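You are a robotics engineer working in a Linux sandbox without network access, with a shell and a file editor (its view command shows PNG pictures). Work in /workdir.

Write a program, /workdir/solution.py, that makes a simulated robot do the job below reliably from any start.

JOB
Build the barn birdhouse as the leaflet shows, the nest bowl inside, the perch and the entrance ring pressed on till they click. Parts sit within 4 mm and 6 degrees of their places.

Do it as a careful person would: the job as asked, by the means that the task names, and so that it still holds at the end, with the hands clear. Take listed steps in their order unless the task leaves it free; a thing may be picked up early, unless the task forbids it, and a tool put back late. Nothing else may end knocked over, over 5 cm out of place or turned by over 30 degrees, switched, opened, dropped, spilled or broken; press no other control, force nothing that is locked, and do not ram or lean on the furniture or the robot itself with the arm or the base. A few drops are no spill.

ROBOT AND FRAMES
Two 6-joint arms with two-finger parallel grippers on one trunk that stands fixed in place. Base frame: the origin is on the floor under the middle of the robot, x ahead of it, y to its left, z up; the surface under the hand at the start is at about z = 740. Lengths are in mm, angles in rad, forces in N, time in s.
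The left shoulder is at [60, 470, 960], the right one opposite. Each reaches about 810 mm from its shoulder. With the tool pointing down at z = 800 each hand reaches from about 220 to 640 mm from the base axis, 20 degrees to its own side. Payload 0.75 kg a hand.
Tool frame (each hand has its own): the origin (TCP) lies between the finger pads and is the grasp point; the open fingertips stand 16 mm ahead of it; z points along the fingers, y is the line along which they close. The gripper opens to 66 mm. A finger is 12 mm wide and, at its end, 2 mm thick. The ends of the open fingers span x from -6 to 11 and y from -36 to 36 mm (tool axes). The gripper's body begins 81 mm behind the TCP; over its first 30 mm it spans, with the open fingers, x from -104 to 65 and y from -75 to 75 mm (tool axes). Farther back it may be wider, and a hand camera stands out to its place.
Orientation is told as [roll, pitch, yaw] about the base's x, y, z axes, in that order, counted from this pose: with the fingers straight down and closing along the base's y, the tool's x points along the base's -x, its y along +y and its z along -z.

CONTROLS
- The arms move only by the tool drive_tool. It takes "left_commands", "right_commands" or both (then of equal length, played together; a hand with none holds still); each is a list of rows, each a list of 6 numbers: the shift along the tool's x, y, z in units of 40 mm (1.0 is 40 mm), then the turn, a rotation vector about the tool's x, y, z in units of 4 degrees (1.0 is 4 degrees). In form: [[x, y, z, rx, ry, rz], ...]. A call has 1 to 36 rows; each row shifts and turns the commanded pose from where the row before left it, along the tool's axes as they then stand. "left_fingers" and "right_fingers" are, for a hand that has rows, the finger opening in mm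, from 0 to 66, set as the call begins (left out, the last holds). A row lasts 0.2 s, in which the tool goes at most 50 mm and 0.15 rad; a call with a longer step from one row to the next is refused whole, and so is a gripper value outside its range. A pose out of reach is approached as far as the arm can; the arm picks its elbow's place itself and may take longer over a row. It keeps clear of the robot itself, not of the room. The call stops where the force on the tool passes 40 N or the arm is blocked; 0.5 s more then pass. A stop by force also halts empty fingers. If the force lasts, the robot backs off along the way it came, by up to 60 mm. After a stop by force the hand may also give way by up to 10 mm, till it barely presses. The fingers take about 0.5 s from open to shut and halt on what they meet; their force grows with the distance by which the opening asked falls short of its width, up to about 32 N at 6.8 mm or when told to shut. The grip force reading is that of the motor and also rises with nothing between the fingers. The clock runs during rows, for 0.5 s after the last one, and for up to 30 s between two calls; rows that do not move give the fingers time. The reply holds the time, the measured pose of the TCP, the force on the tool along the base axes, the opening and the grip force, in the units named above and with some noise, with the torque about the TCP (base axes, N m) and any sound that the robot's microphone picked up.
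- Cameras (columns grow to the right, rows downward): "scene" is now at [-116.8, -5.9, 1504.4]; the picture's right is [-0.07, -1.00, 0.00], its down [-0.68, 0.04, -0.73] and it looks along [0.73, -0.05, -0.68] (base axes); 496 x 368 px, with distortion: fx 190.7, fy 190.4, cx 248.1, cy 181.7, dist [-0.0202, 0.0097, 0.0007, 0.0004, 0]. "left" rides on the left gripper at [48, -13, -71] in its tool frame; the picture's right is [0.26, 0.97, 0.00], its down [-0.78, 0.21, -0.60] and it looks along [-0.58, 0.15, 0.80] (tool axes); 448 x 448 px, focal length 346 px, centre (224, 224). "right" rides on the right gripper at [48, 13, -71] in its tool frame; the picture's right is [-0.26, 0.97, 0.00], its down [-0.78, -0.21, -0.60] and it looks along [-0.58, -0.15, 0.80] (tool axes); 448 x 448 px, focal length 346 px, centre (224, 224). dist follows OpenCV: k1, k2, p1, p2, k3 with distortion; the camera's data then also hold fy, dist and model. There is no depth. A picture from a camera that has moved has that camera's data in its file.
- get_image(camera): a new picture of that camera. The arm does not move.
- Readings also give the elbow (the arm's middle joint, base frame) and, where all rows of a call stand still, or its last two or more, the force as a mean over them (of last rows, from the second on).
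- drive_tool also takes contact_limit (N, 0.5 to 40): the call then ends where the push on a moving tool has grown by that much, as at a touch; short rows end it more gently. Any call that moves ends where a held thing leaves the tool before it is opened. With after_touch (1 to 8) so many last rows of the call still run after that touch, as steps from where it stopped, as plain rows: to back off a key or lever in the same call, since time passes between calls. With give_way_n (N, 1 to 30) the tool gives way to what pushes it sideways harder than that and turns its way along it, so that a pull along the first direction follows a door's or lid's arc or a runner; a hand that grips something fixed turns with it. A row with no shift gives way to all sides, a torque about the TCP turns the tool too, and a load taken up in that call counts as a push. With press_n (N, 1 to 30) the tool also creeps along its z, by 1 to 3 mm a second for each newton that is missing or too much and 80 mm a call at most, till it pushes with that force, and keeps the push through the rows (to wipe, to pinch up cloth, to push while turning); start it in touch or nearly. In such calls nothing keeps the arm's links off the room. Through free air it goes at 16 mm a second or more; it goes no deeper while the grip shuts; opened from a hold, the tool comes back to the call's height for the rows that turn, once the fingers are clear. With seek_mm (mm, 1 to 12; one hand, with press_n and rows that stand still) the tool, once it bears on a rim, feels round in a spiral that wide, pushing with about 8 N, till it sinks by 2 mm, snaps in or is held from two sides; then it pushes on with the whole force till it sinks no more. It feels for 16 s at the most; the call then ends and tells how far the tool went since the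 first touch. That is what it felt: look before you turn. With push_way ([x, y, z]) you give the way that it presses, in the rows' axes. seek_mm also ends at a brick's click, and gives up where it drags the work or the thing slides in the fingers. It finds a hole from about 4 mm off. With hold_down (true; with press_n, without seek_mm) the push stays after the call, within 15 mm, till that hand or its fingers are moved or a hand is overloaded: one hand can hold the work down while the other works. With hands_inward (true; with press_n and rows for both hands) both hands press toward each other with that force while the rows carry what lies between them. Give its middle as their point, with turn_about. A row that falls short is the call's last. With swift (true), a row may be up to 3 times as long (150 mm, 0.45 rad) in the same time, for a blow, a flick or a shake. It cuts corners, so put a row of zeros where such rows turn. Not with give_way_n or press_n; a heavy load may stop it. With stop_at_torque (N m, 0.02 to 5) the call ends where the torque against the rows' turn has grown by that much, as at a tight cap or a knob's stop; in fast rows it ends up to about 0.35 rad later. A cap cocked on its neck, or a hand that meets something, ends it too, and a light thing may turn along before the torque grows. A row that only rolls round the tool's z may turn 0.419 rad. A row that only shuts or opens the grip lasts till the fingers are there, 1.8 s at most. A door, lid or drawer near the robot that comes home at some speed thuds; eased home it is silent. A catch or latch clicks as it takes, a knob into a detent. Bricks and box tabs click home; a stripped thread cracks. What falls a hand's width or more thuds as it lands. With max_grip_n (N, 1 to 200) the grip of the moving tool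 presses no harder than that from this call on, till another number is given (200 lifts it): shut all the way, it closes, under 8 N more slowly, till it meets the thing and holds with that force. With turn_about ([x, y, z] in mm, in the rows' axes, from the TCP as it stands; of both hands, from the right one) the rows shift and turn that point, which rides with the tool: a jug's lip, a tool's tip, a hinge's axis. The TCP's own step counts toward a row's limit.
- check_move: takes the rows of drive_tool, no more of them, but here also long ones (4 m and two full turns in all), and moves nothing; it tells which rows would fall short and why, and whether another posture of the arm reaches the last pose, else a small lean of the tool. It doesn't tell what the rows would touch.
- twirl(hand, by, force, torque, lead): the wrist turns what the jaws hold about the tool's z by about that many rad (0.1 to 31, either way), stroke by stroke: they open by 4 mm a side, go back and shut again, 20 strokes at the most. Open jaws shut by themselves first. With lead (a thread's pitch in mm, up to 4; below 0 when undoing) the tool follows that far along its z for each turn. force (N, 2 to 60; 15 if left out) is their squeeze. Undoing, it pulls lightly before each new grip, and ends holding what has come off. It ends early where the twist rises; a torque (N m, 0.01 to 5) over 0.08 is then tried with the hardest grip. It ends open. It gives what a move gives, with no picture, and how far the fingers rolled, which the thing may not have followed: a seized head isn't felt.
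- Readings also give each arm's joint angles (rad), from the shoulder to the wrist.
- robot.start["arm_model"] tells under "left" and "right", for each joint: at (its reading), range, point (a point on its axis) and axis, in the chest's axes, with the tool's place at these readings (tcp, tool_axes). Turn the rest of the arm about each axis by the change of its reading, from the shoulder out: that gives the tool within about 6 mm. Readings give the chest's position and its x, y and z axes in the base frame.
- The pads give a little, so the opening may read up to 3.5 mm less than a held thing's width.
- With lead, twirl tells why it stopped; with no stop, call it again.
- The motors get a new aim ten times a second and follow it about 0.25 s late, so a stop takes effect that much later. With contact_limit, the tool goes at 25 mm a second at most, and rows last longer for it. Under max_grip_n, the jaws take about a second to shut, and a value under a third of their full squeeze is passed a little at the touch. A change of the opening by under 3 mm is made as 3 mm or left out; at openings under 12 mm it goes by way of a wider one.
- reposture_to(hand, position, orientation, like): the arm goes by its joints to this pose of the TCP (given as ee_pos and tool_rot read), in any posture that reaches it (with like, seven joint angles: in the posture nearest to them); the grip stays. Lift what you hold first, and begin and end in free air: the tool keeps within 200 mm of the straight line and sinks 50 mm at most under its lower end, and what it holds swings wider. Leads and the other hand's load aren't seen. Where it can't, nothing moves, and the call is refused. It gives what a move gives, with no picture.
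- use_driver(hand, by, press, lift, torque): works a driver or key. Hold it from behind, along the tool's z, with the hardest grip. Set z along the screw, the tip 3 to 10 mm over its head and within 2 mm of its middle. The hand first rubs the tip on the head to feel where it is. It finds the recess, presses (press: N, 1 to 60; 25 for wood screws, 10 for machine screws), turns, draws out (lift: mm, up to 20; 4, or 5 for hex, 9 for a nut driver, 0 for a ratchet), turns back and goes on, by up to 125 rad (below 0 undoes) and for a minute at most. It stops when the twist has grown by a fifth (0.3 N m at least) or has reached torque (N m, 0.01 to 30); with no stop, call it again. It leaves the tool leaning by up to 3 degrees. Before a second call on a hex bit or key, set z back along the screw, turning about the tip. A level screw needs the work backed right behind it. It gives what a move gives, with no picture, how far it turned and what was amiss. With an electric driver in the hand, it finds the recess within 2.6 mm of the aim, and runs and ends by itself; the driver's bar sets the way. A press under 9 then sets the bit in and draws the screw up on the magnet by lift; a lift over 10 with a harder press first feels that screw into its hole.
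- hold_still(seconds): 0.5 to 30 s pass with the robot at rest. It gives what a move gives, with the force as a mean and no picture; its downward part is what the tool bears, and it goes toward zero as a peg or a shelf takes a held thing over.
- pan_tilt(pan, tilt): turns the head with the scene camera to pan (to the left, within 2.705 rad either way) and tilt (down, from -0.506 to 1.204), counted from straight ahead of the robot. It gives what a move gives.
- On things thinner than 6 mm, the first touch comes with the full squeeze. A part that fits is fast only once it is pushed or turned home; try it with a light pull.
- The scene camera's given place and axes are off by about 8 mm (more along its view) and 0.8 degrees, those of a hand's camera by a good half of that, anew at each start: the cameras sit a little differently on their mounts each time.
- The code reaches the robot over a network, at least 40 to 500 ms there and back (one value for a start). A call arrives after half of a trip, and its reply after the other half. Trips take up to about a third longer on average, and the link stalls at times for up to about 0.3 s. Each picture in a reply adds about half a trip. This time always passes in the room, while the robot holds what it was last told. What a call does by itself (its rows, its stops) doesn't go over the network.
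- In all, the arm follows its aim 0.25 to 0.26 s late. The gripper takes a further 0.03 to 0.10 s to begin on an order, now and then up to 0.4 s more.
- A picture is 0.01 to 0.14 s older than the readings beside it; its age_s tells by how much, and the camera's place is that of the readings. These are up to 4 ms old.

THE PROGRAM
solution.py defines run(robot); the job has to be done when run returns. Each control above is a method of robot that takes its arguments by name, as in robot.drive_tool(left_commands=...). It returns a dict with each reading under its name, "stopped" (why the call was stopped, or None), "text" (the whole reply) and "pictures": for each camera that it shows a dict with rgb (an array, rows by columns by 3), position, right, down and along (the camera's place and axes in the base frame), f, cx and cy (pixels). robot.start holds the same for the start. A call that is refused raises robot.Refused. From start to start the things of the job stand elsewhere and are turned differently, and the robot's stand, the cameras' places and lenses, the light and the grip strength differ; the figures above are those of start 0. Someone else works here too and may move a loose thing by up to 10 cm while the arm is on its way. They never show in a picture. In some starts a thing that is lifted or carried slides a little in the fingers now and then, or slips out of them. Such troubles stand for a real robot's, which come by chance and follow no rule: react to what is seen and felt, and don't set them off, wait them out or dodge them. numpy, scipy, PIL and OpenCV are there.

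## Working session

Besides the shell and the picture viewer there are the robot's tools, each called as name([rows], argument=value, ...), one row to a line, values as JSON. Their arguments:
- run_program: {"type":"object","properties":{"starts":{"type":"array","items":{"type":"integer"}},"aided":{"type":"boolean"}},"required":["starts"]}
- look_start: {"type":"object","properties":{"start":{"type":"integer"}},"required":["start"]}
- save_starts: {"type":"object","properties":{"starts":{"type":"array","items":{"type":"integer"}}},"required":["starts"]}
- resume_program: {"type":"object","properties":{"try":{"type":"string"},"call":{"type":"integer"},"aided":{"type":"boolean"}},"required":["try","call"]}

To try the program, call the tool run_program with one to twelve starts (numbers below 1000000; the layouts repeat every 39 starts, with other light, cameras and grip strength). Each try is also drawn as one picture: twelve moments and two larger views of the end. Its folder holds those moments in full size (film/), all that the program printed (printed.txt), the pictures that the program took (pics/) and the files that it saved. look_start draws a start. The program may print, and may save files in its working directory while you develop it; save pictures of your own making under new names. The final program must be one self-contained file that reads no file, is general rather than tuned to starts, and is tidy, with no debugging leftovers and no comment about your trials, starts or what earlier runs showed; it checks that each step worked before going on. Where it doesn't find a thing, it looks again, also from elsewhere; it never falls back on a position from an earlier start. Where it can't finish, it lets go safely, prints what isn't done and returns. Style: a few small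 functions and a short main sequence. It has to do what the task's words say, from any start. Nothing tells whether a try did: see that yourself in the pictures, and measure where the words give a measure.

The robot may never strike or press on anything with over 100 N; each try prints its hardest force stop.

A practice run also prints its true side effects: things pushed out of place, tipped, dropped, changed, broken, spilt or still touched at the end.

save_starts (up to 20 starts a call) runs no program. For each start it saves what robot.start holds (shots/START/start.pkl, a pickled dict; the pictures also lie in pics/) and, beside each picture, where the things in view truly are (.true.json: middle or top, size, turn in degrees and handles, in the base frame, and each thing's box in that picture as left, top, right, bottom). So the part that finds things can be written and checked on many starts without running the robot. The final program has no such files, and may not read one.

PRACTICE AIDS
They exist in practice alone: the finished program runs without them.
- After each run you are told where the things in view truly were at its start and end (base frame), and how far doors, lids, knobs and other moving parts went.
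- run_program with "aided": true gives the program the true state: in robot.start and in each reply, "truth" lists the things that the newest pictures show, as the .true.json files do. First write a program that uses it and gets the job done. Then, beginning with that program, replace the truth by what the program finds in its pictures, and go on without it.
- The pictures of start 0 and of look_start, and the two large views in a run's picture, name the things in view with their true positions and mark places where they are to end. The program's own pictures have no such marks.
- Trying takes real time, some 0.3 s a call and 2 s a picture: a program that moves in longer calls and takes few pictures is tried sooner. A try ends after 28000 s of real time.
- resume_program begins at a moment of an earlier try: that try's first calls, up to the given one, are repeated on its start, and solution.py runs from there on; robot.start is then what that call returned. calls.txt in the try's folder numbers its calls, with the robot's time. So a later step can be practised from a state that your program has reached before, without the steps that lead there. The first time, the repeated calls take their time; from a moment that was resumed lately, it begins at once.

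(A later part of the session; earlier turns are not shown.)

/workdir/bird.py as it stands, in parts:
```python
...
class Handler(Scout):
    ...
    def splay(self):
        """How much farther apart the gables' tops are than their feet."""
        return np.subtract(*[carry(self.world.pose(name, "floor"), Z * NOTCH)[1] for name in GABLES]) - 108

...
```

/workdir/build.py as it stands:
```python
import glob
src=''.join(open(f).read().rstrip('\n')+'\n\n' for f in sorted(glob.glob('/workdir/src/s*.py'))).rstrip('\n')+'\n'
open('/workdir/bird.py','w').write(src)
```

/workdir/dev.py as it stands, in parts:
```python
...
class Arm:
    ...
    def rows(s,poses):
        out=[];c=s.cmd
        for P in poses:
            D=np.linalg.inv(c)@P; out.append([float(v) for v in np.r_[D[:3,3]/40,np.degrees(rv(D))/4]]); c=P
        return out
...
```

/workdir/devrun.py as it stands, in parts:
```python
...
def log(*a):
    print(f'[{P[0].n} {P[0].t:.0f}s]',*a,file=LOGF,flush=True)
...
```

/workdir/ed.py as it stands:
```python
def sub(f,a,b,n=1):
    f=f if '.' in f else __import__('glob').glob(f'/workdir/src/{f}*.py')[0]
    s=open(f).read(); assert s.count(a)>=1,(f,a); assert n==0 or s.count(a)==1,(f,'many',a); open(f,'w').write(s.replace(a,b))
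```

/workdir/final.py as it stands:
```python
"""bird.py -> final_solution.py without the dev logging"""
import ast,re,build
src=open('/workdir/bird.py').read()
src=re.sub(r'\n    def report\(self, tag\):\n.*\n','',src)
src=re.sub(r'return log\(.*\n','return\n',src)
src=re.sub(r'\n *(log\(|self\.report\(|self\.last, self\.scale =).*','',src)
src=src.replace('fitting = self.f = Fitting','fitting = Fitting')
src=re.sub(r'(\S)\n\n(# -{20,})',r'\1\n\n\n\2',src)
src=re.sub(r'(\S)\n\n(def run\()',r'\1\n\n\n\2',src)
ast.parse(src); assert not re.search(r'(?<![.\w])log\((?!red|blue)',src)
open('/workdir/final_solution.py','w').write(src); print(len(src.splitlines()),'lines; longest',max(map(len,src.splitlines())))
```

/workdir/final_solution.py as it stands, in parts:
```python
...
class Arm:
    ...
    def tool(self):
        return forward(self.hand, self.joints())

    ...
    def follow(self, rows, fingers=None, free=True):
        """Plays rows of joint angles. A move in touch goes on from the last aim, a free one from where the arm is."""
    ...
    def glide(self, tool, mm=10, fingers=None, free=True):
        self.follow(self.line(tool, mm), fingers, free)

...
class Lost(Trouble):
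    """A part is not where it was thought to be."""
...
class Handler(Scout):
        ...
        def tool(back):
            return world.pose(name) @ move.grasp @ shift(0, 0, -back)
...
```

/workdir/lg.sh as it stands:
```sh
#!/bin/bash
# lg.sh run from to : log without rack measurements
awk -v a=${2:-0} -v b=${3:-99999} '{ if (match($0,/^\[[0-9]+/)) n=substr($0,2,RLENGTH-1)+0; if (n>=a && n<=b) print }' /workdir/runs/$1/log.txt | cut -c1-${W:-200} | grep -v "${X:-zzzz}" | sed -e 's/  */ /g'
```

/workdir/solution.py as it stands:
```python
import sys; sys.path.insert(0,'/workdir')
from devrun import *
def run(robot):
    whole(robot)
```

```bash
cd /workdir && cat src/s6_arm.py src/s7_eyes.py
```

```text
# ---------------------------------------------------------------- moving an arm

PARK = {"left": np.array([-.25, -.45, 1.95, 0, 1.45, 0]), "right": np.array([.25, -.45, 1.95, 0, 1.45, 0])}
DRAG = np.array([2.5, 16.8, 6.6, 2.3, 3.6, 2.6]) / 1000
LADEN = np.array([0, -.03, -.005, 0, 0, 0])
ROW_UNITS = np.repeat([40, np.radians(4)], 3)
OPEN = 66
GRIPPING, WEIGHTS = shift(PAD) @ spin(X, 180), np.array([1, 1, .3, 18, 18, 18])


def read_pose(reply, hand):
    turn = Rotation.from_euler("xyz", reply[hand + "_tool_rot"]).as_matrix()
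    return pose(turn @ DOWN, reply[hand + "_ee_pos"])


def rows_between(first, second, mm):
    """Joint rows from the first posture (left out) to the second, about mm apart."""
    count = 1 + int(np.abs((second - first) * LEVERS.clip(300)).max() / mm)
    return np.linspace(first, second, count + 1)[1:]


def route(room, start, goal, opening, load=None, margin=22):
    """Postures joined by straight joint moves that keep clear of everything, the wider the better."""
    ends = np.minimum(room.clearance([start, goal], opening, load) - 2, margin)

    def toll(first, second):
        rows, total = rows_between(first, second, 18), 0
        need = [end + .1 * norm((rows - joints) * LEVERS, axis=1) for end, joints in zip(ends, (start, goal))]
        need = np.minimum(np.minimum(*need), margin)
        for k in range(min(3, len(rows)))[::-1]:
            clear = room.clearance(rows[k::3], opening, load)
            if (clear < need[k::3]).any():
                return np.inf
            total += (np.maximum(22 - clear, 0) ** 2).sum() * .2
        return total

    def raised(joints):
        tool = forward(room.hand, joints)
        ways = [Z * 60, Z * 140, Z * 50 - tool[:3, 2] * 50, Z * 110 - tool[:3, 2] * 90, -tool[:3, 2] * 70]
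        ways += [Z * 25 + way * 35 for way in (X, -X, Y, -Y)] * bool(room.clearance(joints, opening, load) < 12)
        return [*backward(room.hand, [shift(way) @ tool for way in ways]), joints - [0, .15, 0, 0, 0, 0],
                joints - [0, .4, -.15, 0, 0, 0]]

    rng = np.random.default_rng(0)
    vias = raised(start) + raised(goal) + [PARK[room.hand]]
    vias += [start + (goal - start) * rng.uniform(0, 1, 6) + rng.normal([0, -.3, .1, 0, 0, 0], .25) for _ in range(30)]
    vias = [via for via in vias if leeway(via) > 0 and room.clearance(via, opening, load)[0] > 8]
    nodes = np.array([start, goal] + vias)
    length = norm((nodes[:, None] - nodes) * LEVERS, axis=2) + 40
    queue, done = [(0, 0, [0], True)], set()
    while queue:
        bound, cost, way, checked = heapq.heappop(queue)
        if way[-1] in done or bound == np.inf:
            continue
        if not checked:
            extra = toll(*nodes[way[-2:]])
            heapq.heappush(queue, (bound + extra, cost + extra, way, True))
        elif way[-1] == 1:
            return nodes[way]
        else:
            done.add(way[-1])
            for node, total in enumerate(cost + length[way[-1]]):
                heapq.heappush(queue, (total + length[node, 1] - 40, total, way + [node], False))
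    if margin > 8:
        return route(room, start, goal, opening, load, margin - 8)
    raise Trouble(f"the {room.hand} arm finds no free way")


class Arm:
    """Drives one arm in true joint angles, making up for the friction in its soft joints."""

    def __init__(self, robot, world, hand):
        self.robot, self.world, self.hand = robot, world, hand
        self.sag, self.drag, self.sense = np.array([0, -.004, -.001, 0, 0, 0]), DRAG, np.zeros(6)
        self.command, self.load, self.heard = read_pose(robot.start, hand), None, ""
        self.note(robot.start)
        self.aim = self.joints()

    def joints(self):
        return self.world.joints(self.hand)

    def tool(self):
        return forward(self.hand, self.joints())

    def note(self, reply):
        for hand in HANDS:
            self.world.read[hand] = backward(hand, read_pose(reply, hand))
            self.world.opening[hand] = reply[hand + "_gripper_width"]
        self.reply = reply

    def send(self, commands, fingers=None):
        """Plays rows of commanded joint angles."""
        zero = self.joints() - self.world.read[self.hand]
        poses, rows = [self.command], []
        for target in forward(self.hand, np.atleast_2d(commands) - zero):
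            mm, degrees = gap(poses[-1], target)
            for left in range(1 + int(max(mm / 46, degrees / 8.2)), 0, -1):
                rows.append(np.rint(to_twist(inv(poses[-1]) @ target) / left / ROW_UNITS * 400) / 400)
                poses.append(poses[-1] @ to_pose(rows[-1] * ROW_UNITS))
        grip = {} if fingers is None else {self.hand + "_fingers": float(fingers)}
        for first in range(0, len(rows), 36):
            chunk = np.array(rows[first:first + 36]).tolist()
            self.note(self.robot.drive_tool(**{self.hand + "_commands": chunk}, **grip))
            self.heard += str(self.reply.get("heard", ""))
            self.command = poses[first + len(chunk)]
            if self.reply["stopped"]:
                self.command, self.aim = read_pose(self.reply, self.hand), self.joints()
                self.sense = np.zeros(6)
                raise Trouble(f"the {self.hand} arm was stopped")
            if "out of reach" in self.reply["text"]:
                self.command, self.aim = read_pose(self.reply, self.hand), self.joints()
                raise Trouble(f"the {self.hand} arm fell short")

    def lead(self, joints):
        """The command that takes the joints on to these angles, across their dead bands."""
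        moving = np.abs(joints - self.aim) * LEVERS > .2
        self.sense, self.aim = np.where(moving, [np.sign(joints - self.aim), joints], [self.sense, self.aim])
        return joints + self.sag + self.sense * self.drag

    def learn(self, goal):
        """Corrects sag and drag by where the joints came to rest after a free move."""
        short = np.clip(goal - self.joints(), -.02, .02)
        self.sag = self.sag + short * [.35, .6, .4, .35, .35, .3]
        self.drag = np.clip(self.drag + np.clip(short * self.sense, -.004, .004) * .1, DRAG * .4, DRAG * 1.7)

    def follow(self, rows, fingers=None, free=True):
        """Plays rows of joint angles. A move in touch goes on from the last aim, a free one from where the arm is."""
        if free:
            self.aim, self.sense = self.joints(), np.zeros(6)
        commands = [self.lead(joints) for joints in rows]
        self.send(commands + commands[-1:], fingers)
        if free:
            self.learn(rows[-1])

    def supple(self, tools, tip, weights):
        """Joint rows for tool poses with the sticky shoulder at rest; the other joints keep the tip on its way."""
        rows = backward(self.hand, tools)
        slope = weights[:, None] * (adjoint(inv(tools[-1] @ tip)) @ screws(self.hand, rows[-1]))
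        way = np.insert(-np.linalg.lstsq(np.delete(slope, 1, 1), slope[:, 1], rcond=None)[0], 1, 1)
        give = .04 / np.abs(way).max()
        return rows + np.outer(np.clip(self.joints()[1] - rows[:, 1], -give, give), way)

    def settle(self, tool, within, tip=GRIPPING, weights=WEIGHTS):
        """Runs up to a pose along the tip's axis, again and again till the tip (in the tool's frame) is in place."""
        def miss(joints):
            return to_twist(inv(tool @ tip) @ forward(self.hand, joints) @ tip)
        tools = np.array([tool @ tip @ shift(0, 0, back) @ inv(tip) for back in (4, 4, 2, 0)])
        for turn, limit in enumerate(within * np.linspace(1, 1.8, 7)):
            rows = self.supple(tools, tip, weights)
            resting = norm(miss(rows[-1]) * weights) < limit * .6 and abs(rows[-1, 1] - self.joints()[1]) < .0003
            self.follow(rows if resting else backward(self.hand, tools[-1:]))
            log('      settle', int(resting), miss(self.joints()) * [1, 1, 1, 57, 57, 57], round(1000 * (self.joints() - backward(self.hand, tool))[1], 1))
            left = miss(self.joints())
            if norm(left * weights) < limit * (resting or within > .7) or turn and norm(left[:3]) > 7:
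                return

    def line(self, tool, mm):
        distance, degrees = gap(self.tool(), tool)
        count = 1 + int(max(distance, degrees * 3) / mm)
        rows = backward(self.hand, [between(self.tool(), tool, (k + 1) / count) for k in range(count)])
        if leeway(rows).min() < -.07 or np.abs(np.diff(np.r_[[self.joints()], rows], axis=0)).max() > .6:
            raise Trouble(f"the {self.hand} arm can't go straight there")
        return rows

    def glide(self, tool, mm=10, fingers=None, free=True):
        self.follow(self.line(tool, mm), fingers, free)

    def haul(self, way):
        """Draws what the hand grips along a way, leading the soft arm by as much as it takes."""
        start, lead = self.tool(), np.zeros(3)
        for _ in range(9):
            miss = start[:3, 3] + way - self.tool()[:3, 3]
            log('      haul', miss, lead, self.reply[self.hand + '_ft_force'])
            if miss @ unit(way) < 4:
                return
            leads = np.linspace(lead, lead + unit(miss) * min(norm(miss), 16), 6)[1:]
            self.follow(backward(self.hand, [shift(lead) @ start for lead in leads]), free=False)
            lead = leads[-1]

    def carried(self):
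        return carry(self.world.pose(self.load, self.hand), HULLS[self.load]) if self.load else None

    def travel(self, goal, fingers=None):
        """Goes round everything to a posture, slowly where it passes close and after a stop by force."""
        if leeway(goal) < -.06:
            raise Trouble(f"the {self.hand} arm does not reach that far")
        bulk = max(self.world.opening[self.hand], fingers or 0), self.carried()
        for pace in np.array([1, .5, .3]) * {None: 19, "floor": 10}.get(self.load, 14):
            room = Room(self.world, self.hand, [self.load])
            way = route(room, self.joints(), goal, *bulk)
            rows = np.vstack([rows_between(a, b, pace * np.clip(min(a[2], b[2]), .4, 1)) for a, b in zip(way, way[1:])])
            rows = rows[(room.clearance(rows, *bulk) < 22) | (np.arange(len(rows))[::-1] % 2 == 0)]
            braking = [rows[-2] * (1 - share) + rows[-1] * share for share in (.65, .9, 1)] if len(rows) > 1 else rows
            with contextlib.suppress(Trouble):
                return self.follow(np.vstack([rows[:-1], braking]), fingers)
        raise Trouble(f"the {self.hand} arm is held up")

    def park(self):
        if norm((self.joints() - PARK[self.hand]) * LEVERS) > 40:
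            self.travel(PARK[self.hand])

    def grip(self, opening):
        """Sets the fingers, again if that is stopped. Gives the width that they reach."""
        self.heard = ""
        for _ in range(3):
            self.aim, self.sense = self.joints(), np.zeros(6)
            with contextlib.suppress(Trouble):
                self.send([self.aim + self.sag] * 4, opening)
                break
        return self.world.opening[self.hand]


HULLS = {name: shape.hull() for name, shape in SHAPES.items() if name != "board"}

# ---------------------------------------------------------------- looking and finding

def rests(lift, step, span, lying=EYE):
    return [shift(0, 0, lift) @ spin(Z, yaw) @ lying for yaw in range(0, span, step)]


# For things that lie about: their paint, the area it shows (mm2) and the ways they may rest.
LOOSE = {
    "board": ("red", (5000, 90000), [EYE]),
    "floor": ("green", (2500, 45000), rests(26, 15, 360)),
    "bowl": ("brown", (500, 5000), rests(0, 1, 1)),
    "ring": ("white", (300, 2600), rests(6, 1, 1)),
    "perch": ("yellow", (130, 900), rests(6.5, 15, 360, spin(Y, 90))),
    "beam": ("white", (700, 7500), rests(4, 10, 180) + rests(7, 10, 360, spin(Y, 90))),
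    "cupola": ("white", (300, 2600), rests(0, 15, 90)),
    "hat": ("teal", (400, 3000), rests(0, 15, 180)),
}
STOCK = joined({name: RACKED[name] for name in RACKED if "wall" in name or "gable" in name})
REACH = np.repeat([1, 60], 3)


class Eyes:
    """Takes pictures and keeps the world up to date with them."""

    def __init__(self, robot, world):
        self.robot, self.world = robot, world
        self.cast = {camera: np.zeros(3) for camera in (*HANDS, "scene")}
        self.mount = {}
        for hand in HANDS:
            self.mount[hand] = inv(read_pose(robot.start, hand)) @ Picture(robot.start["pictures"][hand], 0).told
            world.put(hand + " eye", hand, self.mount[hand], spread(4.5, .45))

    def take(self, camera):
        world = self.world
        self.picture = Picture(self.robot.get_image(camera=camera)["pictures"][camera], self.cast[camera])
        self.eye = camera + " eye"
        if camera in HANDS:
            world.read[camera] = backward(camera, self.picture.told @ inv(self.mount[camera]))
        else:
            world.put(self.eye, None, self.picture.told, spread(7, .8))
        bare = self.backdrop(None)[1].astype(int) == PAINT["board"]
        if bare.sum() > 8000:
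            self.cast[camera] += (np.median(self.picture.tint[bare], 0) - MEAN[PAINT["board"]]) * [.15, .4, .4]

    def backdrop(self, without):
        """Rendering of everything known but one thing."""
        world, view = self.world, inv(self.world.pose(self.eye))
        names = [name for name in world.known() + list(HANDS) if name != without]
        near, paints = self.picture.render([(world.shape(name), view @ world.pose(name)) for name in names])
        for hand in HANDS:
            centres, radii = spheres(hand, world.joints(hand)[None], 0)
            for centre, radius in zip(carry(view, centres[0]), radii * .9):
                if radius > 0 and centre[2] > radius * 1.5:
                    place = tuple(self.picture.project(centre).astype(int).tolist())
                    cv2.circle(near, place, int(radius * self.picture.focal / centre[2]), 1 / centre[2], -1)
        return near, paints

    def fit(self, name, backdrop, shape=None, slack=0, start=np.zeros(6)):
        return Fit(self.picture, shape or self.world.shape(name), self.world.pose(name, self.eye),
                   self.world.doubt(name, self.eye) + slack, backdrop, start)

    def measure(self, name, far=True):
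        """Refines a thing's pose on the last picture, if need be allowing for a far slip. False if it isn't there."""
        backdrop, slack, trials = self.backdrop(name), self.world.slack(name), []
        sizes, ways = np.linalg.eigh(slack * np.outer(REACH, REACH))
        starts = [ways[:, k] * sizes[k] ** .5 * share / REACH for k in (-1, -2) for share in (4, -4)]
        tries = [(0, .3, np.zeros(6)), (2.5, .44, np.zeros(6))] + [(6, .51, start) for start in [np.zeros(6), *starts]]
        for scale, least, start in tries[:None if far else 1]:
            fit = self.fit(name, backdrop, slack=slack * scale ** 2, start=start)
            sound = fit.count >= (50 if scale else 20) and fit.fill > (.3 if scale else .15) and fit.surprise < 7
            trials.append(((fit.quality - least) * sound, -len(trials), fit, scale))
            if max(trials)[0] > (.17 if len(trials) < 3 else .06) or trials[0][2].count < 12:
                break
        margin, _, fit, scale = max(trials)
        self.last, self.scale = fit, _
        if margin > 0:
            self.world.loosen(name, slack * scale ** 2)
            self.world.fuse(name, self.eye, fit)
        return margin > 0

    def brightness(self, name, points):
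        """How bright the last picture is at the darker of these points of a thing."""
        pixels = self.picture.project(carry(self.world.pose(name, self.eye), points))
        return np.percentile(sample(self.picture.tint, pixels[None])[..., 0], 25)

    def in_view(self, name):
        centre = carry(self.world.pose(name, self.eye), SHAPES[name].boxes[0].mean(0))
        return 30 < centre[2] < 480 and self.picture.inside(self.picture.project(centre), 0)

    def measure_all(self, names):
        return [name for name in names if name != "board" and self.in_view(name) and self.measure(name, far=False)]

    def ground(self, pixel, z):
        camera = self.world.pose(self.eye)
        ray = camera[:3, :3] @ self.picture.rays(pixel)
        return camera[:3, 3] + ray * (z - camera[2, 3]) / min(ray[2], -.05)

    def blobs(self, name, backdrop):
        """Patches of a thing's paint that nothing known accounts for."""
        paint, (least, most), _ = LOOSE[name]
        taken = cv2.dilate(np.uint8(backdrop[1] >= PAINT["wood"]), np.ones((5, 5))) > 0
        mask = np.uint8((self.picture.classes == PAINT[paint]) & ~taken)
        mask = cv2.morphologyEx(mask, cv2.MORPH_OPEN, np.ones((2, 2)))
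        merged = cv2.dilate(mask, np.ones((13, 13) if name in ("board", "floor") else (3, 3)))
        count, labels = cv2.connectedComponents(merged)
        found = []
        for blob in [(labels == k) & (mask > 0) for k in range(1, count) if (labels == k).sum() > 25]:
            place = self.ground(np.argwhere(blob).mean(0)[::-1], BOARD + 15)
            area = blob.sum() * (carry(inv(self.world.pose(self.eye)), place)[2] / self.picture.focal) ** 2
            if least < area < most and 190 < place[0] < 800 and -720 < place[1] < 560:
                found.append((area, place, blob))
        return sorted(found, key=lambda item: -item[0])[:5]

    def overlay(self, name, shape, frame, blob, backdrop):
        """Slides a resting shape under a blob. Gives how well the two agree, and the pose."""
        view, middle, agree = inv(self.world.pose(self.eye)), np.argwhere(blob).mean(0)[::-1], 0
        for _ in range(2):
            near, paints = self.picture.render([(shape, view @ frame)], backdrop)
            shown = (paints.astype(int) == PAINT[LOOSE[name][0]]) & (near > backdrop[0])
            shown &= (paints % 1 < .25) | (LOOSE[name][0] != "white")
            if not shown.any():
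                return 0, frame
            centre = np.argwhere(shown).mean(0)[::-1]
            frame = shift(self.ground(middle, BOARD + 15) - self.ground(centre, BOARD + 15)) @ frame
            shown = np.roll(shown, np.rint(middle - centre).astype(int), (1, 0))
            agree = (shown & blob).sum() / (shown | blob).sum()
        return agree, frame

    def rest(self, name, frame, mm, degrees):
        """Notes a thing as lying on the board, on the table, or tilted over the board's edge."""
        sink, tilt, ground = .4, .3, "board" if name == "floor" else None
        if name not in ("board", "floor"):
            hull = carry(inv(self.world.pose("board")) @ frame, HULLS[name])
            beyond = (np.abs(hull[:, :2]) - [170, 400]).max(1)
            drop = 6 if beyond.min() > 4 else 2 if beyond.max() > -4 else 0
            frame = shift(0, 0, -drop - hull[:, 2].min()) @ frame
            sink, tilt, ground = (2.5, 8, None) if drop == 2 else (.7, .7, None if drop else "board")
        turn = adjoint(pose(frame[:3, :3].T))
        cover = turn @ spread((mm, mm, sink), (tilt, tilt, degrees)) @ turn.T
        self.world.put(name, ground, inv(self.world.pose(ground)) @ frame, cover)

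    def guesses(self, name, shape, backdrop):
        """Resting poses under the patches of a thing's paint, each with how well it covers its patch."""
        for _, place, blob in self.blobs(name, backdrop):
            if name in ("board", "floor") or not (blob[[1, -2]].any() or blob[:, [1, -2]].any()):
                middle = shift(place[:2] - (name == "board") * np.array([80, 250]), BOARD)
                laid = [self.overlay(name, shape, middle @ rest, blob, backdrop) for rest in LOOSE[name][2]]
                laid.sort(key=lambda item: -item[0])
                yield from [item for item in laid[:6] if item[0] > max(.3, laid[0][0] * .6)]

    def spot(self, name):
        """Searches the whole of the last picture for a loose thing. One that isn't found keeps its last place."""
        world = self.world
        former = world.pose(name) if name in world.parent else None
        mounted = {part: world.base[part] for part, holder in world.parent.items() if holder == name}
        shape = STOCK if name == "board" else joined({name: EYE, **mounted})
        world.forget(name)
        backdrop, trials = self.backdrop(name), []
        guesses = list(self.guesses(name, shape, backdrop))
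        if name == "floor" and mounted:
            guesses += [(1, shift(x, y, 0) @ former) for x, y in itertools.product((0, -40, 40), repeat=2)]
        if name == "beam":
            guesses += [(agree, frame @ shift(Y * y)) for agree, frame in guesses[:4] for y in (-40, 40)]
        for agree, frame in guesses:
            self.rest(name, frame, 15 if name in ("board", "floor") else 6, 2 if name == "board" else 8)
            fit = self.fit(name, backdrop, shape)
            alone = self.picture.render([(shape, fit.frame)])[0]
            whole = self.picture.inside(self.picture.project(carry(fit.frame, shape.edges[:, 0])), 0).mean()
            whole *= (alone > backdrop[0]).sum() / ((alone > 0).sum() + 1)
            sure = min(1, fit.count / 40, whole / .8, fit.fill / .5)
            trials.append((fit.quality * sure + agree * .15, fit, frame))
            world.forget(name)
        score, fit, frame = max(trials, key=lambda trial: trial[0], default=(0, None, None))
        log('spot score', name, round(score, 2))
        found = score > (.62 if LOOSE[name][0] == "white" else .5)
        if found:
            self.rest(name, frame, 25, 12)
            world.fuse(name, self.eye, fit)
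        elif former is not None:
            self.rest(name, former, 8, 4)
        return found

    def glimpses(self, name):
        """Places on the last picture where a thing that isn't found may be."""
        return [place for _, place, _ in self.blobs(name, self.backdrop(name))[:2]]
```

```bash
cd /workdir && ls runs | tail -15; X='^zzz' ./lg.sh 033_start180 412 428 | cut -c1-330; grep -E '^(41[5-9]|42[0-6]) ' runs/033_start180/moves.txt | cut -c1-150; X='^zzz' ./lg.sh 033_start182 55 63 | cut -c1-330;  grep -E '^(5[5-9]|6[0-3]) ' runs/033_start182/moves.txt | cut -c1-150
```

```text
032_start149
032_start153
032_start155
033_start163
033_start167
033_start172
033_start173
033_start179
033_start180
033_start182
033_start183
033_start187
033_start188
033_start190
033_start191
[412 851s] settle 1 [-0.3 0.22 -0.02 0.65 0.04 -0.12] -8.5
[413 852s] clinch left [ 0.57 0. -0.82] 19.7 25.4 [ 0.31 0.45 1.19 0.57 -0.04 0.18]
[416 858s] TROUBLE the ring did not click
[419 868s] r ring: ok q0.57 f0.50 n218 s1.2 d0.6/1.1
[421 872s] settle 1 [-1.13 0.89 0.49 -0.37 0.28 0.11] 2.0
[422 874s] set down [ 1.01 2.5 0.42 0.75 -0.49 0.06]
[423 875s] !! drive_tool stopped in row 2 (right hand): the force on the tool passed its limit at 58 N (the readings are from after the stop); the commanded pose is now the measured one None time: 8
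[426 879s] r ring: ok q0.78 f0.59 n238 s1.4 d3.4/0.2
[426 879s] plan ring right 9.5 z [ 0.33 -0.09 -0.94]
415 855.6 drive_tool left 7 [313.8 -51.4 907.5] F [ 0. -0. -4.] w 41.5 q [-1.307, 0.938, 0.866, 0.621, 1.224, -1.496]
416 858.1 drive_tool right 9 [356.9 -96.4 862.1] F [ 5.  5. -6.] w 45.6 q [0.584, 0.71, 1.964, 2.057, 0.992, 0.139]
417 866.2 drive_tool right 36 [ 286.2 -244.5  799.8] F [ 4.  2. -5.] w 45.6 q [0.537, 0.443, 2.136, 0.76, 0.603, -1.718]
418 867.8 drive_tool right 5 [ 289.7 -253.   798. ] F [ 5.  3. -5.] w 45.6 q [0.541, 0.433, 2.139, 0.671, 0.576, -1.855]
420 870.0 drive_tool right 5 [ 288.9 -252.8  770.7] F [2. 1. 3.] w 45.6 q [0.558, 0.518, 2.148, 0.746, 0.484, -1.935]
421 871.6 drive_tool right 5 [ 289.8 -252.7  771.9] F [ 4.  1. -1.] w 45.6 q [0.555, 0.518, 2.14, 0.731, 0.499, -1.916]
422 874.1 drive_tool right 8 [ 290.1 -251.3  764.5] F [-2. -4. 21.] w 45.6 q [0.558, 0.54, 2.15, 0.801, 0.46, -1.989]
423 875.0 drive_tool right 4 [ 288.2 -250.8  764.5] F [ 1.  0. -0.] w 57.6 q [0.561, 0.539, 2.153, 0.807, 0.461, -1.994]
424 876.5 drive_tool right 4 [ 289.5 -252.1  764.4] F [1. 1. 2.] w 66.0 q [0.56, 0.538, 2.153, 0.794, 0.456, -1.989]
425 878.8 drive_tool right 8 [ 291.7 -270.3  804.4] F [ 5.  3. -5.] w 66.0 q [0.507, 0.388, 2.166, 0.601, 0.581, -1.83]
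[56 194s] l floor: ok q0.52 f0.62 n353 s0.3 d0.1/0.1
[58 198s] settle 1 [-0.34 -0.43 -0.28 -0.59 0.15 0.02] -4.9
[59 201s] set down [ 1.76 -1.87 -0.65 -0.58 -0.22 -0.3 ]
[60 202s] !! drive_tool stopped in row 2 (left hand): the force on the tool passed its limit at 40 N (the readings are from after the stop); the commanded pose is now the measured one None time: 201
[63 206s] l floor: ok q0.71 f0.71 n286 s1.4 d2.1/0.5
[63 206s] == checkpoint floor
[63 206s] plan bowl right 10.6 z [-0. -0.34 -0.94]
55 193.6 drive_tool left 6 [342.1 -25.7 829.4] F [-2. -0. -2.] w 27.0 q [-1.136, 0.987, 0.952, 0.274, 1.047, 1.875]
57 196.6 drive_tool left 8 [343.7 -23.2 788. ] F [-2.  4. -2.] w 27.0 q [-1.132, 1.055, 0.969, 0.29, 0.977, 1.837]
58 198.5 drive_tool left 5 [343.9 -22.5 784.3] F [ 1. -5. -5.] w 27.0 q [-1.129, 1.059, 0.974, 0.285, 0.966, 1.845]
59 200.7 drive_tool left 7 [345.8 -23.8 777.3] F [-5. 11.  1.] w 27.0 q [-1.129, 1.077, 0.966, 0.295, 0.955, 1.838]
60 201.8 drive_tool left 4 [346.6 -23.7 778.4] F [-2.  1. -1.] w 33.4 q [-1.129, 1.078, 0.959, 0.298, 0.964, 1.836]
61 203.4 drive_tool left 4 [346.7 -23.5 778.4] F [ 5. -7.  4.] w 37.0 q [-1.128, 1.077, 0.962, 0.295, 0.96, 1.841]
62 205.8 drive_tool left 8 [328.1 -22.1 815.9] F [  5. -11.  -3.] w 37.4 q [-1.155, 0.981, 1.009, 0.278, 1.013, 1.844]
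```

```bash
cd /workdir && cat src/s5_world.py && sed -n 95,233p src/s2_shapes.py
```

```text
# ---------------------------------------------------------------- what is where

JOINT_DOUBT = np.array([.015, .008, .01, .035, .03, .035])
TRUNK = [(shift(-60, 0, 805), np.array([230, 600, 35]))] + [
    (shift(*SHOULDER[hand][:2], 920), np.array([75, 75, 90])) for hand in HANDS]


class World:
    """A Kalman filter over the joints' zero errors, the cameras' mounts and the poses of all things."""

    def __init__(self):
        names = [*HANDS, "left eye", "right eye", "scene eye", *SHAPES]
        self.slot = {name: slice(6 * i, 6 * i + 6) for i, name in enumerate(names)}
        self.state, self.cover = np.zeros(6 * len(names)), np.zeros((6 * len(names),) * 2)
        self.parent, self.base, self.read, self.opening, self.blocked = {}, {}, {}, {}, []
        for hand in HANDS:
            self.cover[self.slot[hand], self.slot[hand]] = np.diag(JOINT_DOUBT ** 2)

    def put(self, name, parent, frame, cover, twist=0):
        slot = self.slot[name]
        self.parent[name], self.base[name], self.state[slot] = parent, frame, twist
        self.cover[slot] = self.cover[:, slot] = 0
        self.cover[slot, slot] = cover

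    def loosen(self, name, cover):
        self.cover[self.slot[name], self.slot[name]] += cover

    def slack(self, name):
        """How a thing may have slid: in the fingers, in its seat or on the board."""
        holder = self.parent[name]
        if holder in HANDS:
            move, cover = adjoint(self.pose(holder, name) @ shift(PAD)), spread((1, .2, 1), (1.5, 2, .6))
        elif "wall" in name or "gable" in name or holder == "board" and name in RACKED:
            move, cover = adjoint(shift(0, 0, SHAPES[name].boxes[:, 0, 2].min() + 8)), spread(.3, (1, .4, .3))
        else:
            move = adjoint(pose(self.pose(name, holder)[:3, :3].T))
            cover = spread((.35, 1, .35), .6) if holder == "floor" else spread((1, 1, .1), (.1, .1, .8))
        return move @ cover @ move.T

    def slacken(self, name, scale=1):
        """Allows for a small slide since the last look; a mounted part stays near its seat."""
        if self.parent[name] == "floor":
            for values in (self.state, self.cover, self.cover.T):
                values[self.slot[name]] *= .8
        self.loosen(name, self.slack(name) * scale ** 2)

    def tried(self, tools):
        """Which of these tool poses are near one that was tried in vain."""
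        misses = [norm((tools - vain)[..., :3, :] * [60, 60, 60, 1], axis=(-2, -1)) for vain in self.blocked]
        return np.min([np.full(tools.shape[:-2], np.inf), *misses], 0) < 22

    def forget(self, name):
        self.parent.pop(name, None)

    def known(self):
        return [name for name in SHAPES if name in self.parent and self.parent[name] in (None, *HANDS, *self.parent)]

    def joints(self, hand):
        return self.read[hand] + self.state[self.slot[hand]]

    def shape(self, name):
        return fingers_shape(self.opening[name]) if name in HANDS else SHAPES[name]

    def locate(self, name):
        """The pose in the base frame, and how it moves with the state."""
        slope = np.zeros((6, len(self.state)))
        if name is None:
            return EYE, slope
        if name in HANDS:
            slope[:, self.slot[name]] = screws(name, self.joints(name))
            return forward(name, self.joints(name)), slope
        frame, slope = self.locate(self.parent[name])
        frame = frame @ self.base[name] @ to_pose(self.state[self.slot[name]])
        slope[:, self.slot[name]] = adjoint(frame)
        return frame, slope

    def pose(self, name, within=None):
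        return inv(self.locate(within)[0]) @ self.locate(name)[0]

    def relate(self, name, within):
        (frame, slope), (outer, outer_slope) = self.locate(name), self.locate(within)
        return inv(outer) @ frame, adjoint(inv(frame)) @ (slope - outer_slope)

    def doubt(self, name, within):
        slope = self.relate(name, within)[1]
        return slope @ self.cover @ slope.T + spread(.12, .07)

    def fuse(self, name, eye, fit):
        start = self.state.copy()
        for _ in range(3):
            frame, slope = self.relate(name, eye)
            miss = to_twist(inv(frame) @ fit.frame) + slope @ (self.state - start)
            gain = self.cover @ slope.T @ inv(np.eye(6) + fit.matrix @ self.doubt(name, eye))
            self.state = start + gain @ (fit.matrix @ miss + fit.vector)
        self.cover -= gain @ fit.matrix @ slope @ self.cover
        self.cover = (self.cover + self.cover.T) / 2

    def obstacles(self, ignore=(), ground=True):
        """Inverse poses and half sizes of all boxes, with or without the table and the board's top."""
        boxes = list(TRUNK)
        for name in self.known():
            if name not in ignore:
                frame = self.pose(name)
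                boxes += [(frame @ shift(box.mean(0)), (box[1] - box[0]) / 2)
                          for box in SHAPES[name].boxes[2 * (name == "board" and not ground):]]
        return inv(np.array([frame for frame, _ in boxes])), np.array([half for _, half in boxes])


def distances(points, obstacles):
    """Distance of each point from the nearest box; negative inside."""
    frames, halves = obstacles
    flat = points.reshape(-1, 3).astype(np.float32)
    out = np.inf
    for frame, half in zip(frames.astype(np.float32), halves.astype(np.float32)):
        beyond = np.abs(flat @ frame[:3, :3].T + frame[:3, 3]) - half
        outside = np.maximum(beyond, 0)
        inside = np.minimum(np.maximum(np.maximum(beyond[:, 0], beyond[:, 1]), beyond[:, 2]), 0)
        out = np.minimum(out, np.sqrt(np.einsum("ij,ij->i", outside, outside)) + inside)
    return out.reshape(points.shape[:-1])


class Room:
    """The free space for one arm, with the other arm and all things as they stand."""

    def __init__(self, world, hand, ignore=(), rival=None):
        self.hand, other = hand, OTHER[hand]
        self.obstacles = world.obstacles(ignore)
        centres, radii = spheres(other, np.array([world.joints(other) if rival is None else rival]), world.opening[other])
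        self.rival = centres[0], np.maximum(radii, 5)

    def free(self, points):
        centres, radii = self.rival
        apart = cdist(points.reshape(-1, 3), centres)
        apart -= radii
        return np.minimum(distances(points, self.obstacles), apart.min(1).reshape(points.shape[:-1]))

    def clearance(self, joints, opening, load=None, nimble=1):
        """Least clearance of the arm and of the points that it carries, for each row of joint angles.

        That of the fingers, which need less, counts nimble times."""
        joints = np.atleast_2d(joints)
        centres, radii = spheres(self.hand, joints, opening)
        if load is not None:
            tools = forward(self.hand, joints)
            centres = np.concatenate([centres, load @ tools[:, :3, :3].transpose(0, 2, 1) + tools[:, None, :3, 3]], 1)
            radii = np.r_[radii, np.zeros(len(load))]
        return ((self.free(centres) - radii) * np.where(radii > 0, 1, nimble)).min(1)


def wall_shape():
    outline = mirrored([(27, -TAB), (28, 1 - TAB), (28, 0), (49.5, 0), (49.5, 103.5)])
    shape = Shape([(-49.5, -4, 0), (49.5, 4, 103.5)], [(-28, -4, -TAB), (28, 4, 0)])
    shape.prism(outline, -4, 4, "red", "white", UPRIGHT).decal(rect(35, 35, 0, 60.4), "white")
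    for a in (-1, 1):
        shape.decal(rect(4.2, 103.5, a * 47.4, 51.75), "white")
        for b in (-1, 1):
            shape.decal(rect(14, 14, a * 8, 60.4 + b * 8), "navy", 2)
    return shape


def gable_shape(front):
    roof = [(0, 0), (17, 0), (17, 10), (18, 11), (31.7, 11), (32.7, 10), (32.7, 0), (58.3, 0)]
    half = [(35, -TAB), (36, 1 - TAB), (36, 0), (58, 0)]
    half += [EAVE + s * UPHILL + h * OUTWARD for s, h in roof] + [(7.5, NOTCH)]
    boxes = [[(-58, -4, 0), (58, 4, 108)], [(-36, -4, -TAB), (36, 4, 0)], [(-48, -4, 108), (48, 4, NOTCH)],
             [(7.5, -4, NOTCH), (40, 4, 133)], [(-40, -4, NOTCH), (-7.5, 4, 133)]]
    if front:
        boxes += [[(-16, -10, HOLE - 16), (16, -4, HOLE + 16)], [(-3, -13, PEG - 3), (3, -4, PEG + 3)]]
    holes = [circle(14, 0, HOLE)] if front else []
    shape = Shape(*boxes).prism(mirrored(half), -4, 4, "red", "white", UPRIGHT, holes)
    for side in (-1, 1):
        shape.decal(rect(4.6, 104, side * 55.7, 52), "white")
    if front:
        shape.prism(circle(17.1, 0, HOLE), 4.03, 10, "wood", frame=UPRIGHT, holes=holes)
        shape.prism(circle(3, 0, PEG, 16), 4.03, 12.8, "wood", frame=UPRIGHT)
    return shape


def panel_shape():
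    holes = [rect(9.7, 16.3, side * 54.2, 4.2) for side in (-1, 1)]
    return Shape([(-76, -4, -37), (76, 4, 37)]).prism(rect(152, 74), -4, 4, "navy", None, UPRIGHT, holes)


def beam_shape():
    shape = Shape([(-7, -76, 0), (7, 76, 24)], [(-7, -49, -4), (7, 49, 0)], [(-5, -5, 24), (5, 5, 35)])
    shape.prism(rect(14, 152), 0, 24, "white").pit(rect(14, 98), 0, -4, "white")
    return shape.prism(rect(10, 10), 24.03, 35, "wood")


def cupola_shape():
    socket = rect(10.8, 10.8)
    shape = Shape([(-14, -14, 0), (14, 14, 28)], [(-5, -5, 28), (5, 5, 35)])
    shape.prism(rect(28, 28), 0, 28, "white", ends=([socket], [])).pit(socket, 0, 11, "shade")
    return shape.prism(rect(10, 10), 28.03, 35, "wood")


def hat_shape():
    socket, slot = rect(10.6, 10.6), rect(12.8, 6.6)
    shape = Shape([(-19, -19, 0), (19, 19, 7.5)], [(-13, -13, 7.5), (13, 13, 23.5)])
    shape.prism(rect(38, 38), 0, 7.5, "teal", ends=([socket], [])).pit(socket, 0, 7.5, "deep")
    shape.prism(rect(26, 26), 7.53, 23.5, "teal", ends=([], [slot]))
    return shape.pit(slot, 23.5, 10.5, "deep")


def vane_shape():
    outline = [(4.2, -12.7), (6, -10.9), (6, 0), (9, 0), (9, 3.7), (7, 6.7), (16.5, 14.8), (17.8, 29),
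               (23.6, 31.7), (16.7, 40.3), (11.5, 40.5), (7, 33), (4.2, 23.5), (-6, 24), (-13, 33),
               (-17.5, 38.7), (-25.4, 32.5), (-23.7, 18.3), (-14.8, 13.4), (-7, 6.7), (-9, 3.7), (-9, 0),
               (-6, 0), (-6, -10.9), (-4.2, -12.7)]
    shape = Shape([(-25, -3, 13), (23, 3, 40)], [(-9, -3, 0), (9, 3, 13)], [(-6, -3, -12.7), (6, 3, 0)])
    return shape.prism(np.array(outline), -3, 3, "yellow", frame=UPRIGHT)


def ring_shape():
    shape = Shape([(-24, -10, -6), (24, 10, 6)], [(-10, -24, -6), (10, 24, 6)], [(-18, -18, -6), (18, 18, 6)])
    return shape.prism(circle(24), -6, 6, "white", holes=[circle(17.3)])


def perch_shape():
    rim, socket, cap = circle(6.5, corners=20), circle(3.3, corners=16), circle(5, corners=20)
    shape = Shape([(-6, -6, -18), (6, 6, 18)]).face(rim, -18, "yellow", holes=[socket])
    shape.skirt(level(rim, -18), level(rim, 16.5), "yellow").pit(socket, -18, -8, "ochre")
    return shape.skirt(level(rim, 16.5), level(cap, 18), "yellow").face(cap, 18, "yellow")


def bowl_shape():
    foot, rim, lining = circle(21.3), circle(27.8), circle(18.7)
    shape = Shape([(-26, -12, 13), (26, 12, 34)], [(-12, -26, 13), (12, 26, 34)], [(-20, -20, 0), (20, 20, 34)])
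    shape.faces += Shape().skirt(level(lining, 5), level(rim * .96, 34.3), "brown").faces
    shape.skirt(level(foot, 13), level(foot, 0), "brown").face(lining, 5, "lining")
    return shape.skirt(level(foot, 13), level(rim, 34.3), "brown").loop(level(rim, 34.3))


def finger_section(opening, side, z):
    """The four corners of a finger's cross-section at z in the tool's frame."""
    share = (16 - z) / 51
    back, front, inner, outer = np.array([-1.2, 8.8, 0, 1.8]) + share * np.array([-18.2, 10.1, 4.9, 22.6])
    corners = np.array([(back, inner), (front, inner), (front, outer), (back, outer)])
    return level((corners + [0, opening / 2]) * [1, side], z)


def fingers_shape(opening):
    shape = Shape()
    for side in (-1, 1):
        tip, middle, root = [finger_section(opening, side, z) for z in (16, -30, -62)]
        shape.skirt(tip, middle, "black").face(tip[:, :2], 16, "black")
        shape.faces += Shape().skirt(middle, root, "black").faces
    return shape


def board_shape():
    """The project board with its racks, the table under it and the leaflet behind it."""
    shape = Shape([(-999, -999, -99), (999, 999, -6)], [(-170, -400, -6), (170, 400, 0)])
    shape.face(rect(340, 800), 0, "board")
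    for name, size in RACKS.items():
        x, y = RACKED[name][:2, 3]
        shape.prism(rect(*size, x, y), .03, 12, "wood")
        shape.boxes = np.r_[shape.boxes, [level(rect(*size, x, y), 0)[[0, 2]] + [[0, 0, 0], [0, 0, 12]]]]
    steps = [[(near + 28 * k, -20 - half, 67 * k - 6), (400, half - 20, 67 * k + 61)]
             for k in range(4) for near, half in ((200, 230), (218, 310))]
    shape.boxes = np.r_[shape.boxes, steps]
    return shape


def joined(frames):
    """One shape of several parts at these poses."""
    shape = Shape()
    for name, frame in frames.items():
        part = SHAPES[name]
        shape.faces += [([carry(frame, loop) for loop in loops], paint) for loops, paint in part.faces]
        shape.edges = np.r_[shape.edges, part.edges @ frame[:3, :3].T + np.outer([1, 0, 0], frame[:3, 3])]
    return shape


BOARD = 746
RACKED = {name: shift(x, y, z) @ spin(Z, yaw) for name, x, y, z, yaw in [
    ("far wall", 30, 322, TAB, -90), ("near wall", 30, 178, TAB, -90),
    ("flower gable", 130, 325, TAB, -90), ("front gable", 130, 180, TAB, -90),
    ("first panel", 60, -255, 37, -90), ("second panel", 130, -255, 37, -90), ("vane", -25, -202, 12.7, 90)]}
RACKS = {"far wall": (25, 73), "near wall": (25, 73), "flower gable": (25, 89), "front gable": (25, 89),
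         "first panel": (25, 169), "second panel": (25, 169), "vane": (23, 29)}
SHAPES = {
    "floor": floor_shape(), "bowl": bowl_shape(), "far wall": wall_shape(), "near wall": wall_shape(),
    "flower gable": gable_shape(False), "front gable": gable_shape(True), "perch": perch_shape(),
    "ring": ring_shape(), "beam": beam_shape(), "first panel": panel_shape(), "second panel": panel_shape(),
    "cupola": cupola_shape(), "hat": hat_shape(), "vane": vane_shape(), "board": board_shape()}
```

```bash
cd /workdir && grep -h '!!' runs/03[23]_start*/log.txt | grep -v "None snap\|None \['snap\|None \['click" | cut -c1-260 | sort | uniq | head -30; cat sl.py; ls runs/033_start190 | grep -v look_ ; head -5 runs/033_start190/calls.txt
```

```text
[423 875s]   !! drive_tool stopped in row 2 (right hand): the force on the tool passed its limit at 58 N (the readings are from after the stop); the commanded pose is now the measured one None time: 875.0 | left_ee_pos: [313.7, -51.4, 907.6] | left_tool_rot: [
[446 991s]   !! drive_tool stopped in row 5 (right hand): the held thing left the tool; the commanded pose is now the measured one None time: 990.6 | left_ee_pos: [246.7, 423.7, 1059.6] | left_tool_rot: [0.007, -0.171, -0.33] | left_ft_force: [0.5, -0.2, 1.5] 
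[60 202s]   !! drive_tool stopped in row 2 (left hand): the force on the tool passed its limit at 40 N (the readings are from after the stop); the commanded pose is now the measured one None time: 201.8 | left_ee_pos: [346.6, -23.7, 778.4] | left_tool_rot: [0.
[71 218s]   !! drive_tool stopped in row 4 (right hand): the held thing left the tool; the commanded pose is now the measured one None time: 218.0 | left_ee_pos: [248.4, 420.0, 1059.3] | left_tool_rot: [-0.034, -0.166, -0.265] | left_ft_force: [0.0, 0.8, -1.0]
[98 299s]   !! drive_tool stopped in row 5 (right hand): the held thing left the tool; the commanded pose is now the measured one None time: 299.1 | left_ee_pos: [248.6, 414.7, 1060.7] | left_tool_rot: [-0.057, -0.199, -0.26] | left_ft_force: [0.4, -1.4, -0.1]
"""in-hand jumps"""
import sys,re,glob
for d in sorted(sum([glob.glob(f'/workdir/runs/{r}_start*') for r in sys.argv[1:]],[])):
    held=None; o=[]; n=0
    for l in open(d+'/log.txt',errors='ignore'):
        m=re.match(r'\[(\d+) \d+s\] gripped (.*?) \d',l)
        if m: held=m[2]; k=0; n+=1
        if held and re.search(r'\] (set down|slide|TROUBLE|hover)',l): held=None
        m=held and re.match(rf'\[(\d+) \d+s\] +(\w) {held}: (ok|NO) q(\S+) f(\S+) n(\d+) s\S+ d(\S+)/(\S+)',l)
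        if m and (float(m[7])>5.5 or float(m[8])>5) and m[3]=='ok': o.append(f'{held}@{m[1]} {m[7]}/{m[8]}')
    print(d[-11:],n,'; '.join(o))
calls.txt
ck_0076.pkl
ck_0143.pkl
ck_0176.pkl
film.png
log.txt
moves.txt
printed.txt
solution.py
1 4.3 s drive_tool
2 7.9 s drive_tool
3 9.3 s pan_tilt
4 9.5 s get_image
5 16.9 s drive_tool
```

```bash
cd /workdir && X='^zzz' ./lg.sh 033_start190 440 470 | cut -c1-150 | grep -v "^ \|^Trace" | head -40; grep -E '^(44[0-9]) ' runs/033_start190/moves.txt | cut -c1-150; python sl.py 032 033 | cut -c1-200; grep -l "left the tool" runs/*/log.txt
```

```text
[440 980s] r first panel: ok q0.76 f0.65 n135 s1.4 d0.3/0.3
[442 984s] settle 1 [ 0.64 -0.54 -0.16 0.16 -0.55 0.35] 6.2
[443 985s] gripped first panel 7.0 [ 0.59 0.7 0.28 0.17 0.54 -0.3 ]
[445 988s] r first panel: ok q0.67 f0.65 n144 s1.3 d3.4/1.5
[445 988s] in hand first panel 7.0 [-1.68 -0.41 1.91 -0.7 -1.59 -0.73]
[446 991s] !! drive_tool stopped in row 5 (right hand): the held thing left the tool; the commanded pose is now the measured one None time: 990.6 | le
[450 1006s] l floor: ok q0.38 f0.44 n199 s0.8 d0.4/0.2
[450 1006s] l flower gable: ok q0.48 f0.62 n146 s1.3 d0.6/0.5
[450 1006s] l front gable: ok q0.67 f0.66 n104 s0.9 d0.4/0.5
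[450 1006s] l far wall: NO q0.56 f0.82 n10 s0.2 d0.0/0.1
[450 1006s] l near wall: ok q0.42 f0.51 n136 s1.2 d0.5/0.5
[450 1006s] l perch: NO q0.00 f0.00 n0 s0.0 d0.0/0.0
[450 1006s] l ring: NO q0.00 f0.00 n0 s0.0 d0.0/0.0
[450 1006s] l beam: ok q0.71 f0.73 n253 s2.1 d1.7/0.6
[450 1006s] l first panel: NO q0.04 f0.04 n209 s0.4 d0.4/0.4
[451 1006s] r floor: NO q0.00 f0.00 n0 s0.0 d0.0/0.0
[451 1006s] r flower gable: ok q0.61 f0.50 n20 s0.9 d0.1/0.1
[451 1006s] r front gable: ok q0.86 f0.87 n78 s0.8 d0.1/0.2
[451 1006s] r far wall: ok q0.34 f0.53 n290 s1.0 d0.4/0.1
[451 1006s] r first panel: NO q0.03 f0.04 n131 s1.3 d2.2/1.9
[451 1006s] sight [ 1.75 -4.4 25.01 -0.71 -0.71 -0.63] 0
[451 1006s] TROUBLE the first panel is not where it was
[456 1021s] r first panel: NO q0.17 f0.38 n307 s2.1 d2.2/2.3
[458 1028s] r first panel: NO q0.23 f0.54 n281 s2.0 d2.4/1.9
[460 1034s] r first panel: NO q0.22 f0.53 n316 s1.8 d1.6/2.3
[460 1034s] TROUBLE the first panel is not where it was
[462 1040s] r first panel: NO q0.18 f0.39 n305 s1.8 d2.1/1.8
[464 1047s] r first panel: NO q0.22 f0.48 n316 s2.2 d2.5/2.3
[467 1057s] r first panel: NO q0.26 f0.61 n314 s1.9 d1.5/2.4
[467 1057s] TROUBLE the first panel is not where it was
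[469 1062s] r first panel: NO q0.17 f0.37 n305 s1.6 d2.1/1.4
441 982.2 drive_tool right 4 [ 513.8 -450.3  803.2] F [ 3. -2.  2.] w 32.0 q [-0.328, 1.08, 1.255, 0.978, 1.475, 0.689]
442 983.9 drive_tool right 5 [ 513.8 -451.4  804.1] F [ 2. -1. -1.] w 32.0 q [-0.33, 1.082, 1.249, 0.975, 1.483, 0.688]
443 985.4 drive_tool right 4 [ 513.9 -451.3  804.1] F [-2.  0.  0.] w 7.0 q [-0.33, 1.082, 1.249, 0.975, 1.484, 0.689]
444 987.7 drive_tool right 8 [ 512.2 -451.   831.8] F [ 8. -2. -6.] w 7.0 q [-0.33, 1.018, 1.267, 0.97, 1.516, 0.728]
446 990.6 drive_tool right 24 [ 521.8 -396.6  902. ] F [ 2. -0.  0.] w 0.0 q [-0.234, 0.863, 1.343, 1.111, 1.505, 0.662]
447 998.7 drive_tool right 36 [406.2 -70.2 937. ] F [ 6.  4. -4.] w 0.0 q [0.693, 0.565, 1.919, 2.482, 0.785, -0.779]
448 999.8 drive_tool right 2 [405.3 -70.7 937. ] F [ 5.  4. -6.] w 0.0 q [0.693, 0.563, 1.923, 2.484, 0.786, -0.781]
449 1005.5 drive_tool left 24 [ 421.1   73.5 1002.6] F [-5.  4. -0.] w 65.9 q [-0.61, 0.541, 1.291, -0.788, 0.988, -2.097]
32_start125 15 
32_start126 17 
32_start130 17 
32_start131 18 beam@413 4.6/12.6
32_start132 9 flower gable@199 5.8/1.8
32_start136 16 front gable@230 8.2/1.8; beam@366 7.2/0.8; cupola@505 5.9/6.9
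32_start138 20 beam@523 3.0/5.1; beam@526 3.3/6.0
32_start139 16 floor@104 6.2/0.9; bowl@125 9.5/4.4; near wall@201 11.2/2.6; near wall@204 8.1/2.9
32_start146 16 flower gable@199 9.8/4.6; beam@440 6.2/1.1
32_start149 12 perch@350 2.4/5.9
32_start153 16 
32_start155 16 floor@78 4.9/6.0; near wall@165 7.8/4.2
33_start163 16 far wall@180 12.3/3.4; far wall@183 8.2/2.1; near wall@238 9.8/3.7
33_start167 14 front gable@226 6.2/3.7
33_start172 7 
33_start173 15 
33_start179 15 flower gable@210 20.7/12.6; flower gable@214 15.9/17.8; vane@588 3.5/5.7
33_start180 16 
33_start182 14 
33_start183 16 
33_start187 18 second panel@640 25.2/5.3
33_start188 17 first panel@534 6.5/4.6; first panel@537 7.9/4.5
33_start190 12 
33_start191 15 
runs/019_start16/log.txt
runs/032_start139/log.txt
runs/033_start187/log.txt
runs/033_start190/log.txt
```

View /workdir/runs/033_start190/film.png

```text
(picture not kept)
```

```bash
cd /workdir && cp -r src src_c10
python - <<'E'
from ed import sub
sub('s6','''                return self.follow(np.vstack([rows[:-1], braking]), fingers)
''','''                return self.follow(np.vstack([rows[:-1], braking]), fingers)
            if self.load and self.world.opening[self.hand] < 3:
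                raise Lost(self.load)
''')
sub('sa','arm.glide(tool(-5), 2, free=False)','arm.glide(tool(-5 if name == "floor" else -3), 2, free=False)')
sub('sa','''        if name == "beam":
            log('splay', self.splay())
''','''        log('splay', name == "beam" and self.splay())
''')
E
python build.py && python final.py && cp solution.py wrapper.py && cp final_solution.py solution.py && python -c "
import solution" && python -m pyflakes solution.py 2>&1 | head; sed -n 1,40p solution.py
```

```text
2150 lines; longest 141
python3.13: No module named pyflakes
"""Builds the barn birdhouse with two arms and their hand cameras."""
import contextlib
import copy
import functools
import heapq
import itertools
import re

import cv2
import numpy as np
from scipy.spatial.distance import cdist
from scipy.spatial.transform import Rotation


# ---------------------------------------------------------------- geometry

EYE = np.eye(4)
X, Y, Z = np.eye(3)
norm = np.linalg.norm
inv = np.linalg.inv


class Trouble(Exception):
    """A step did not work out."""


class Lost(Trouble):
    """A part is not where it was thought to be."""

    def __init__(self, name):
        super().__init__(f"the {name} is not where it was")
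        self.name = name


def pose(turn=np.eye(3), place=(0, 0, 0)):
    out = np.eye(4)
    out[:3, :3], out[:3, 3] = turn, place
    return out
```

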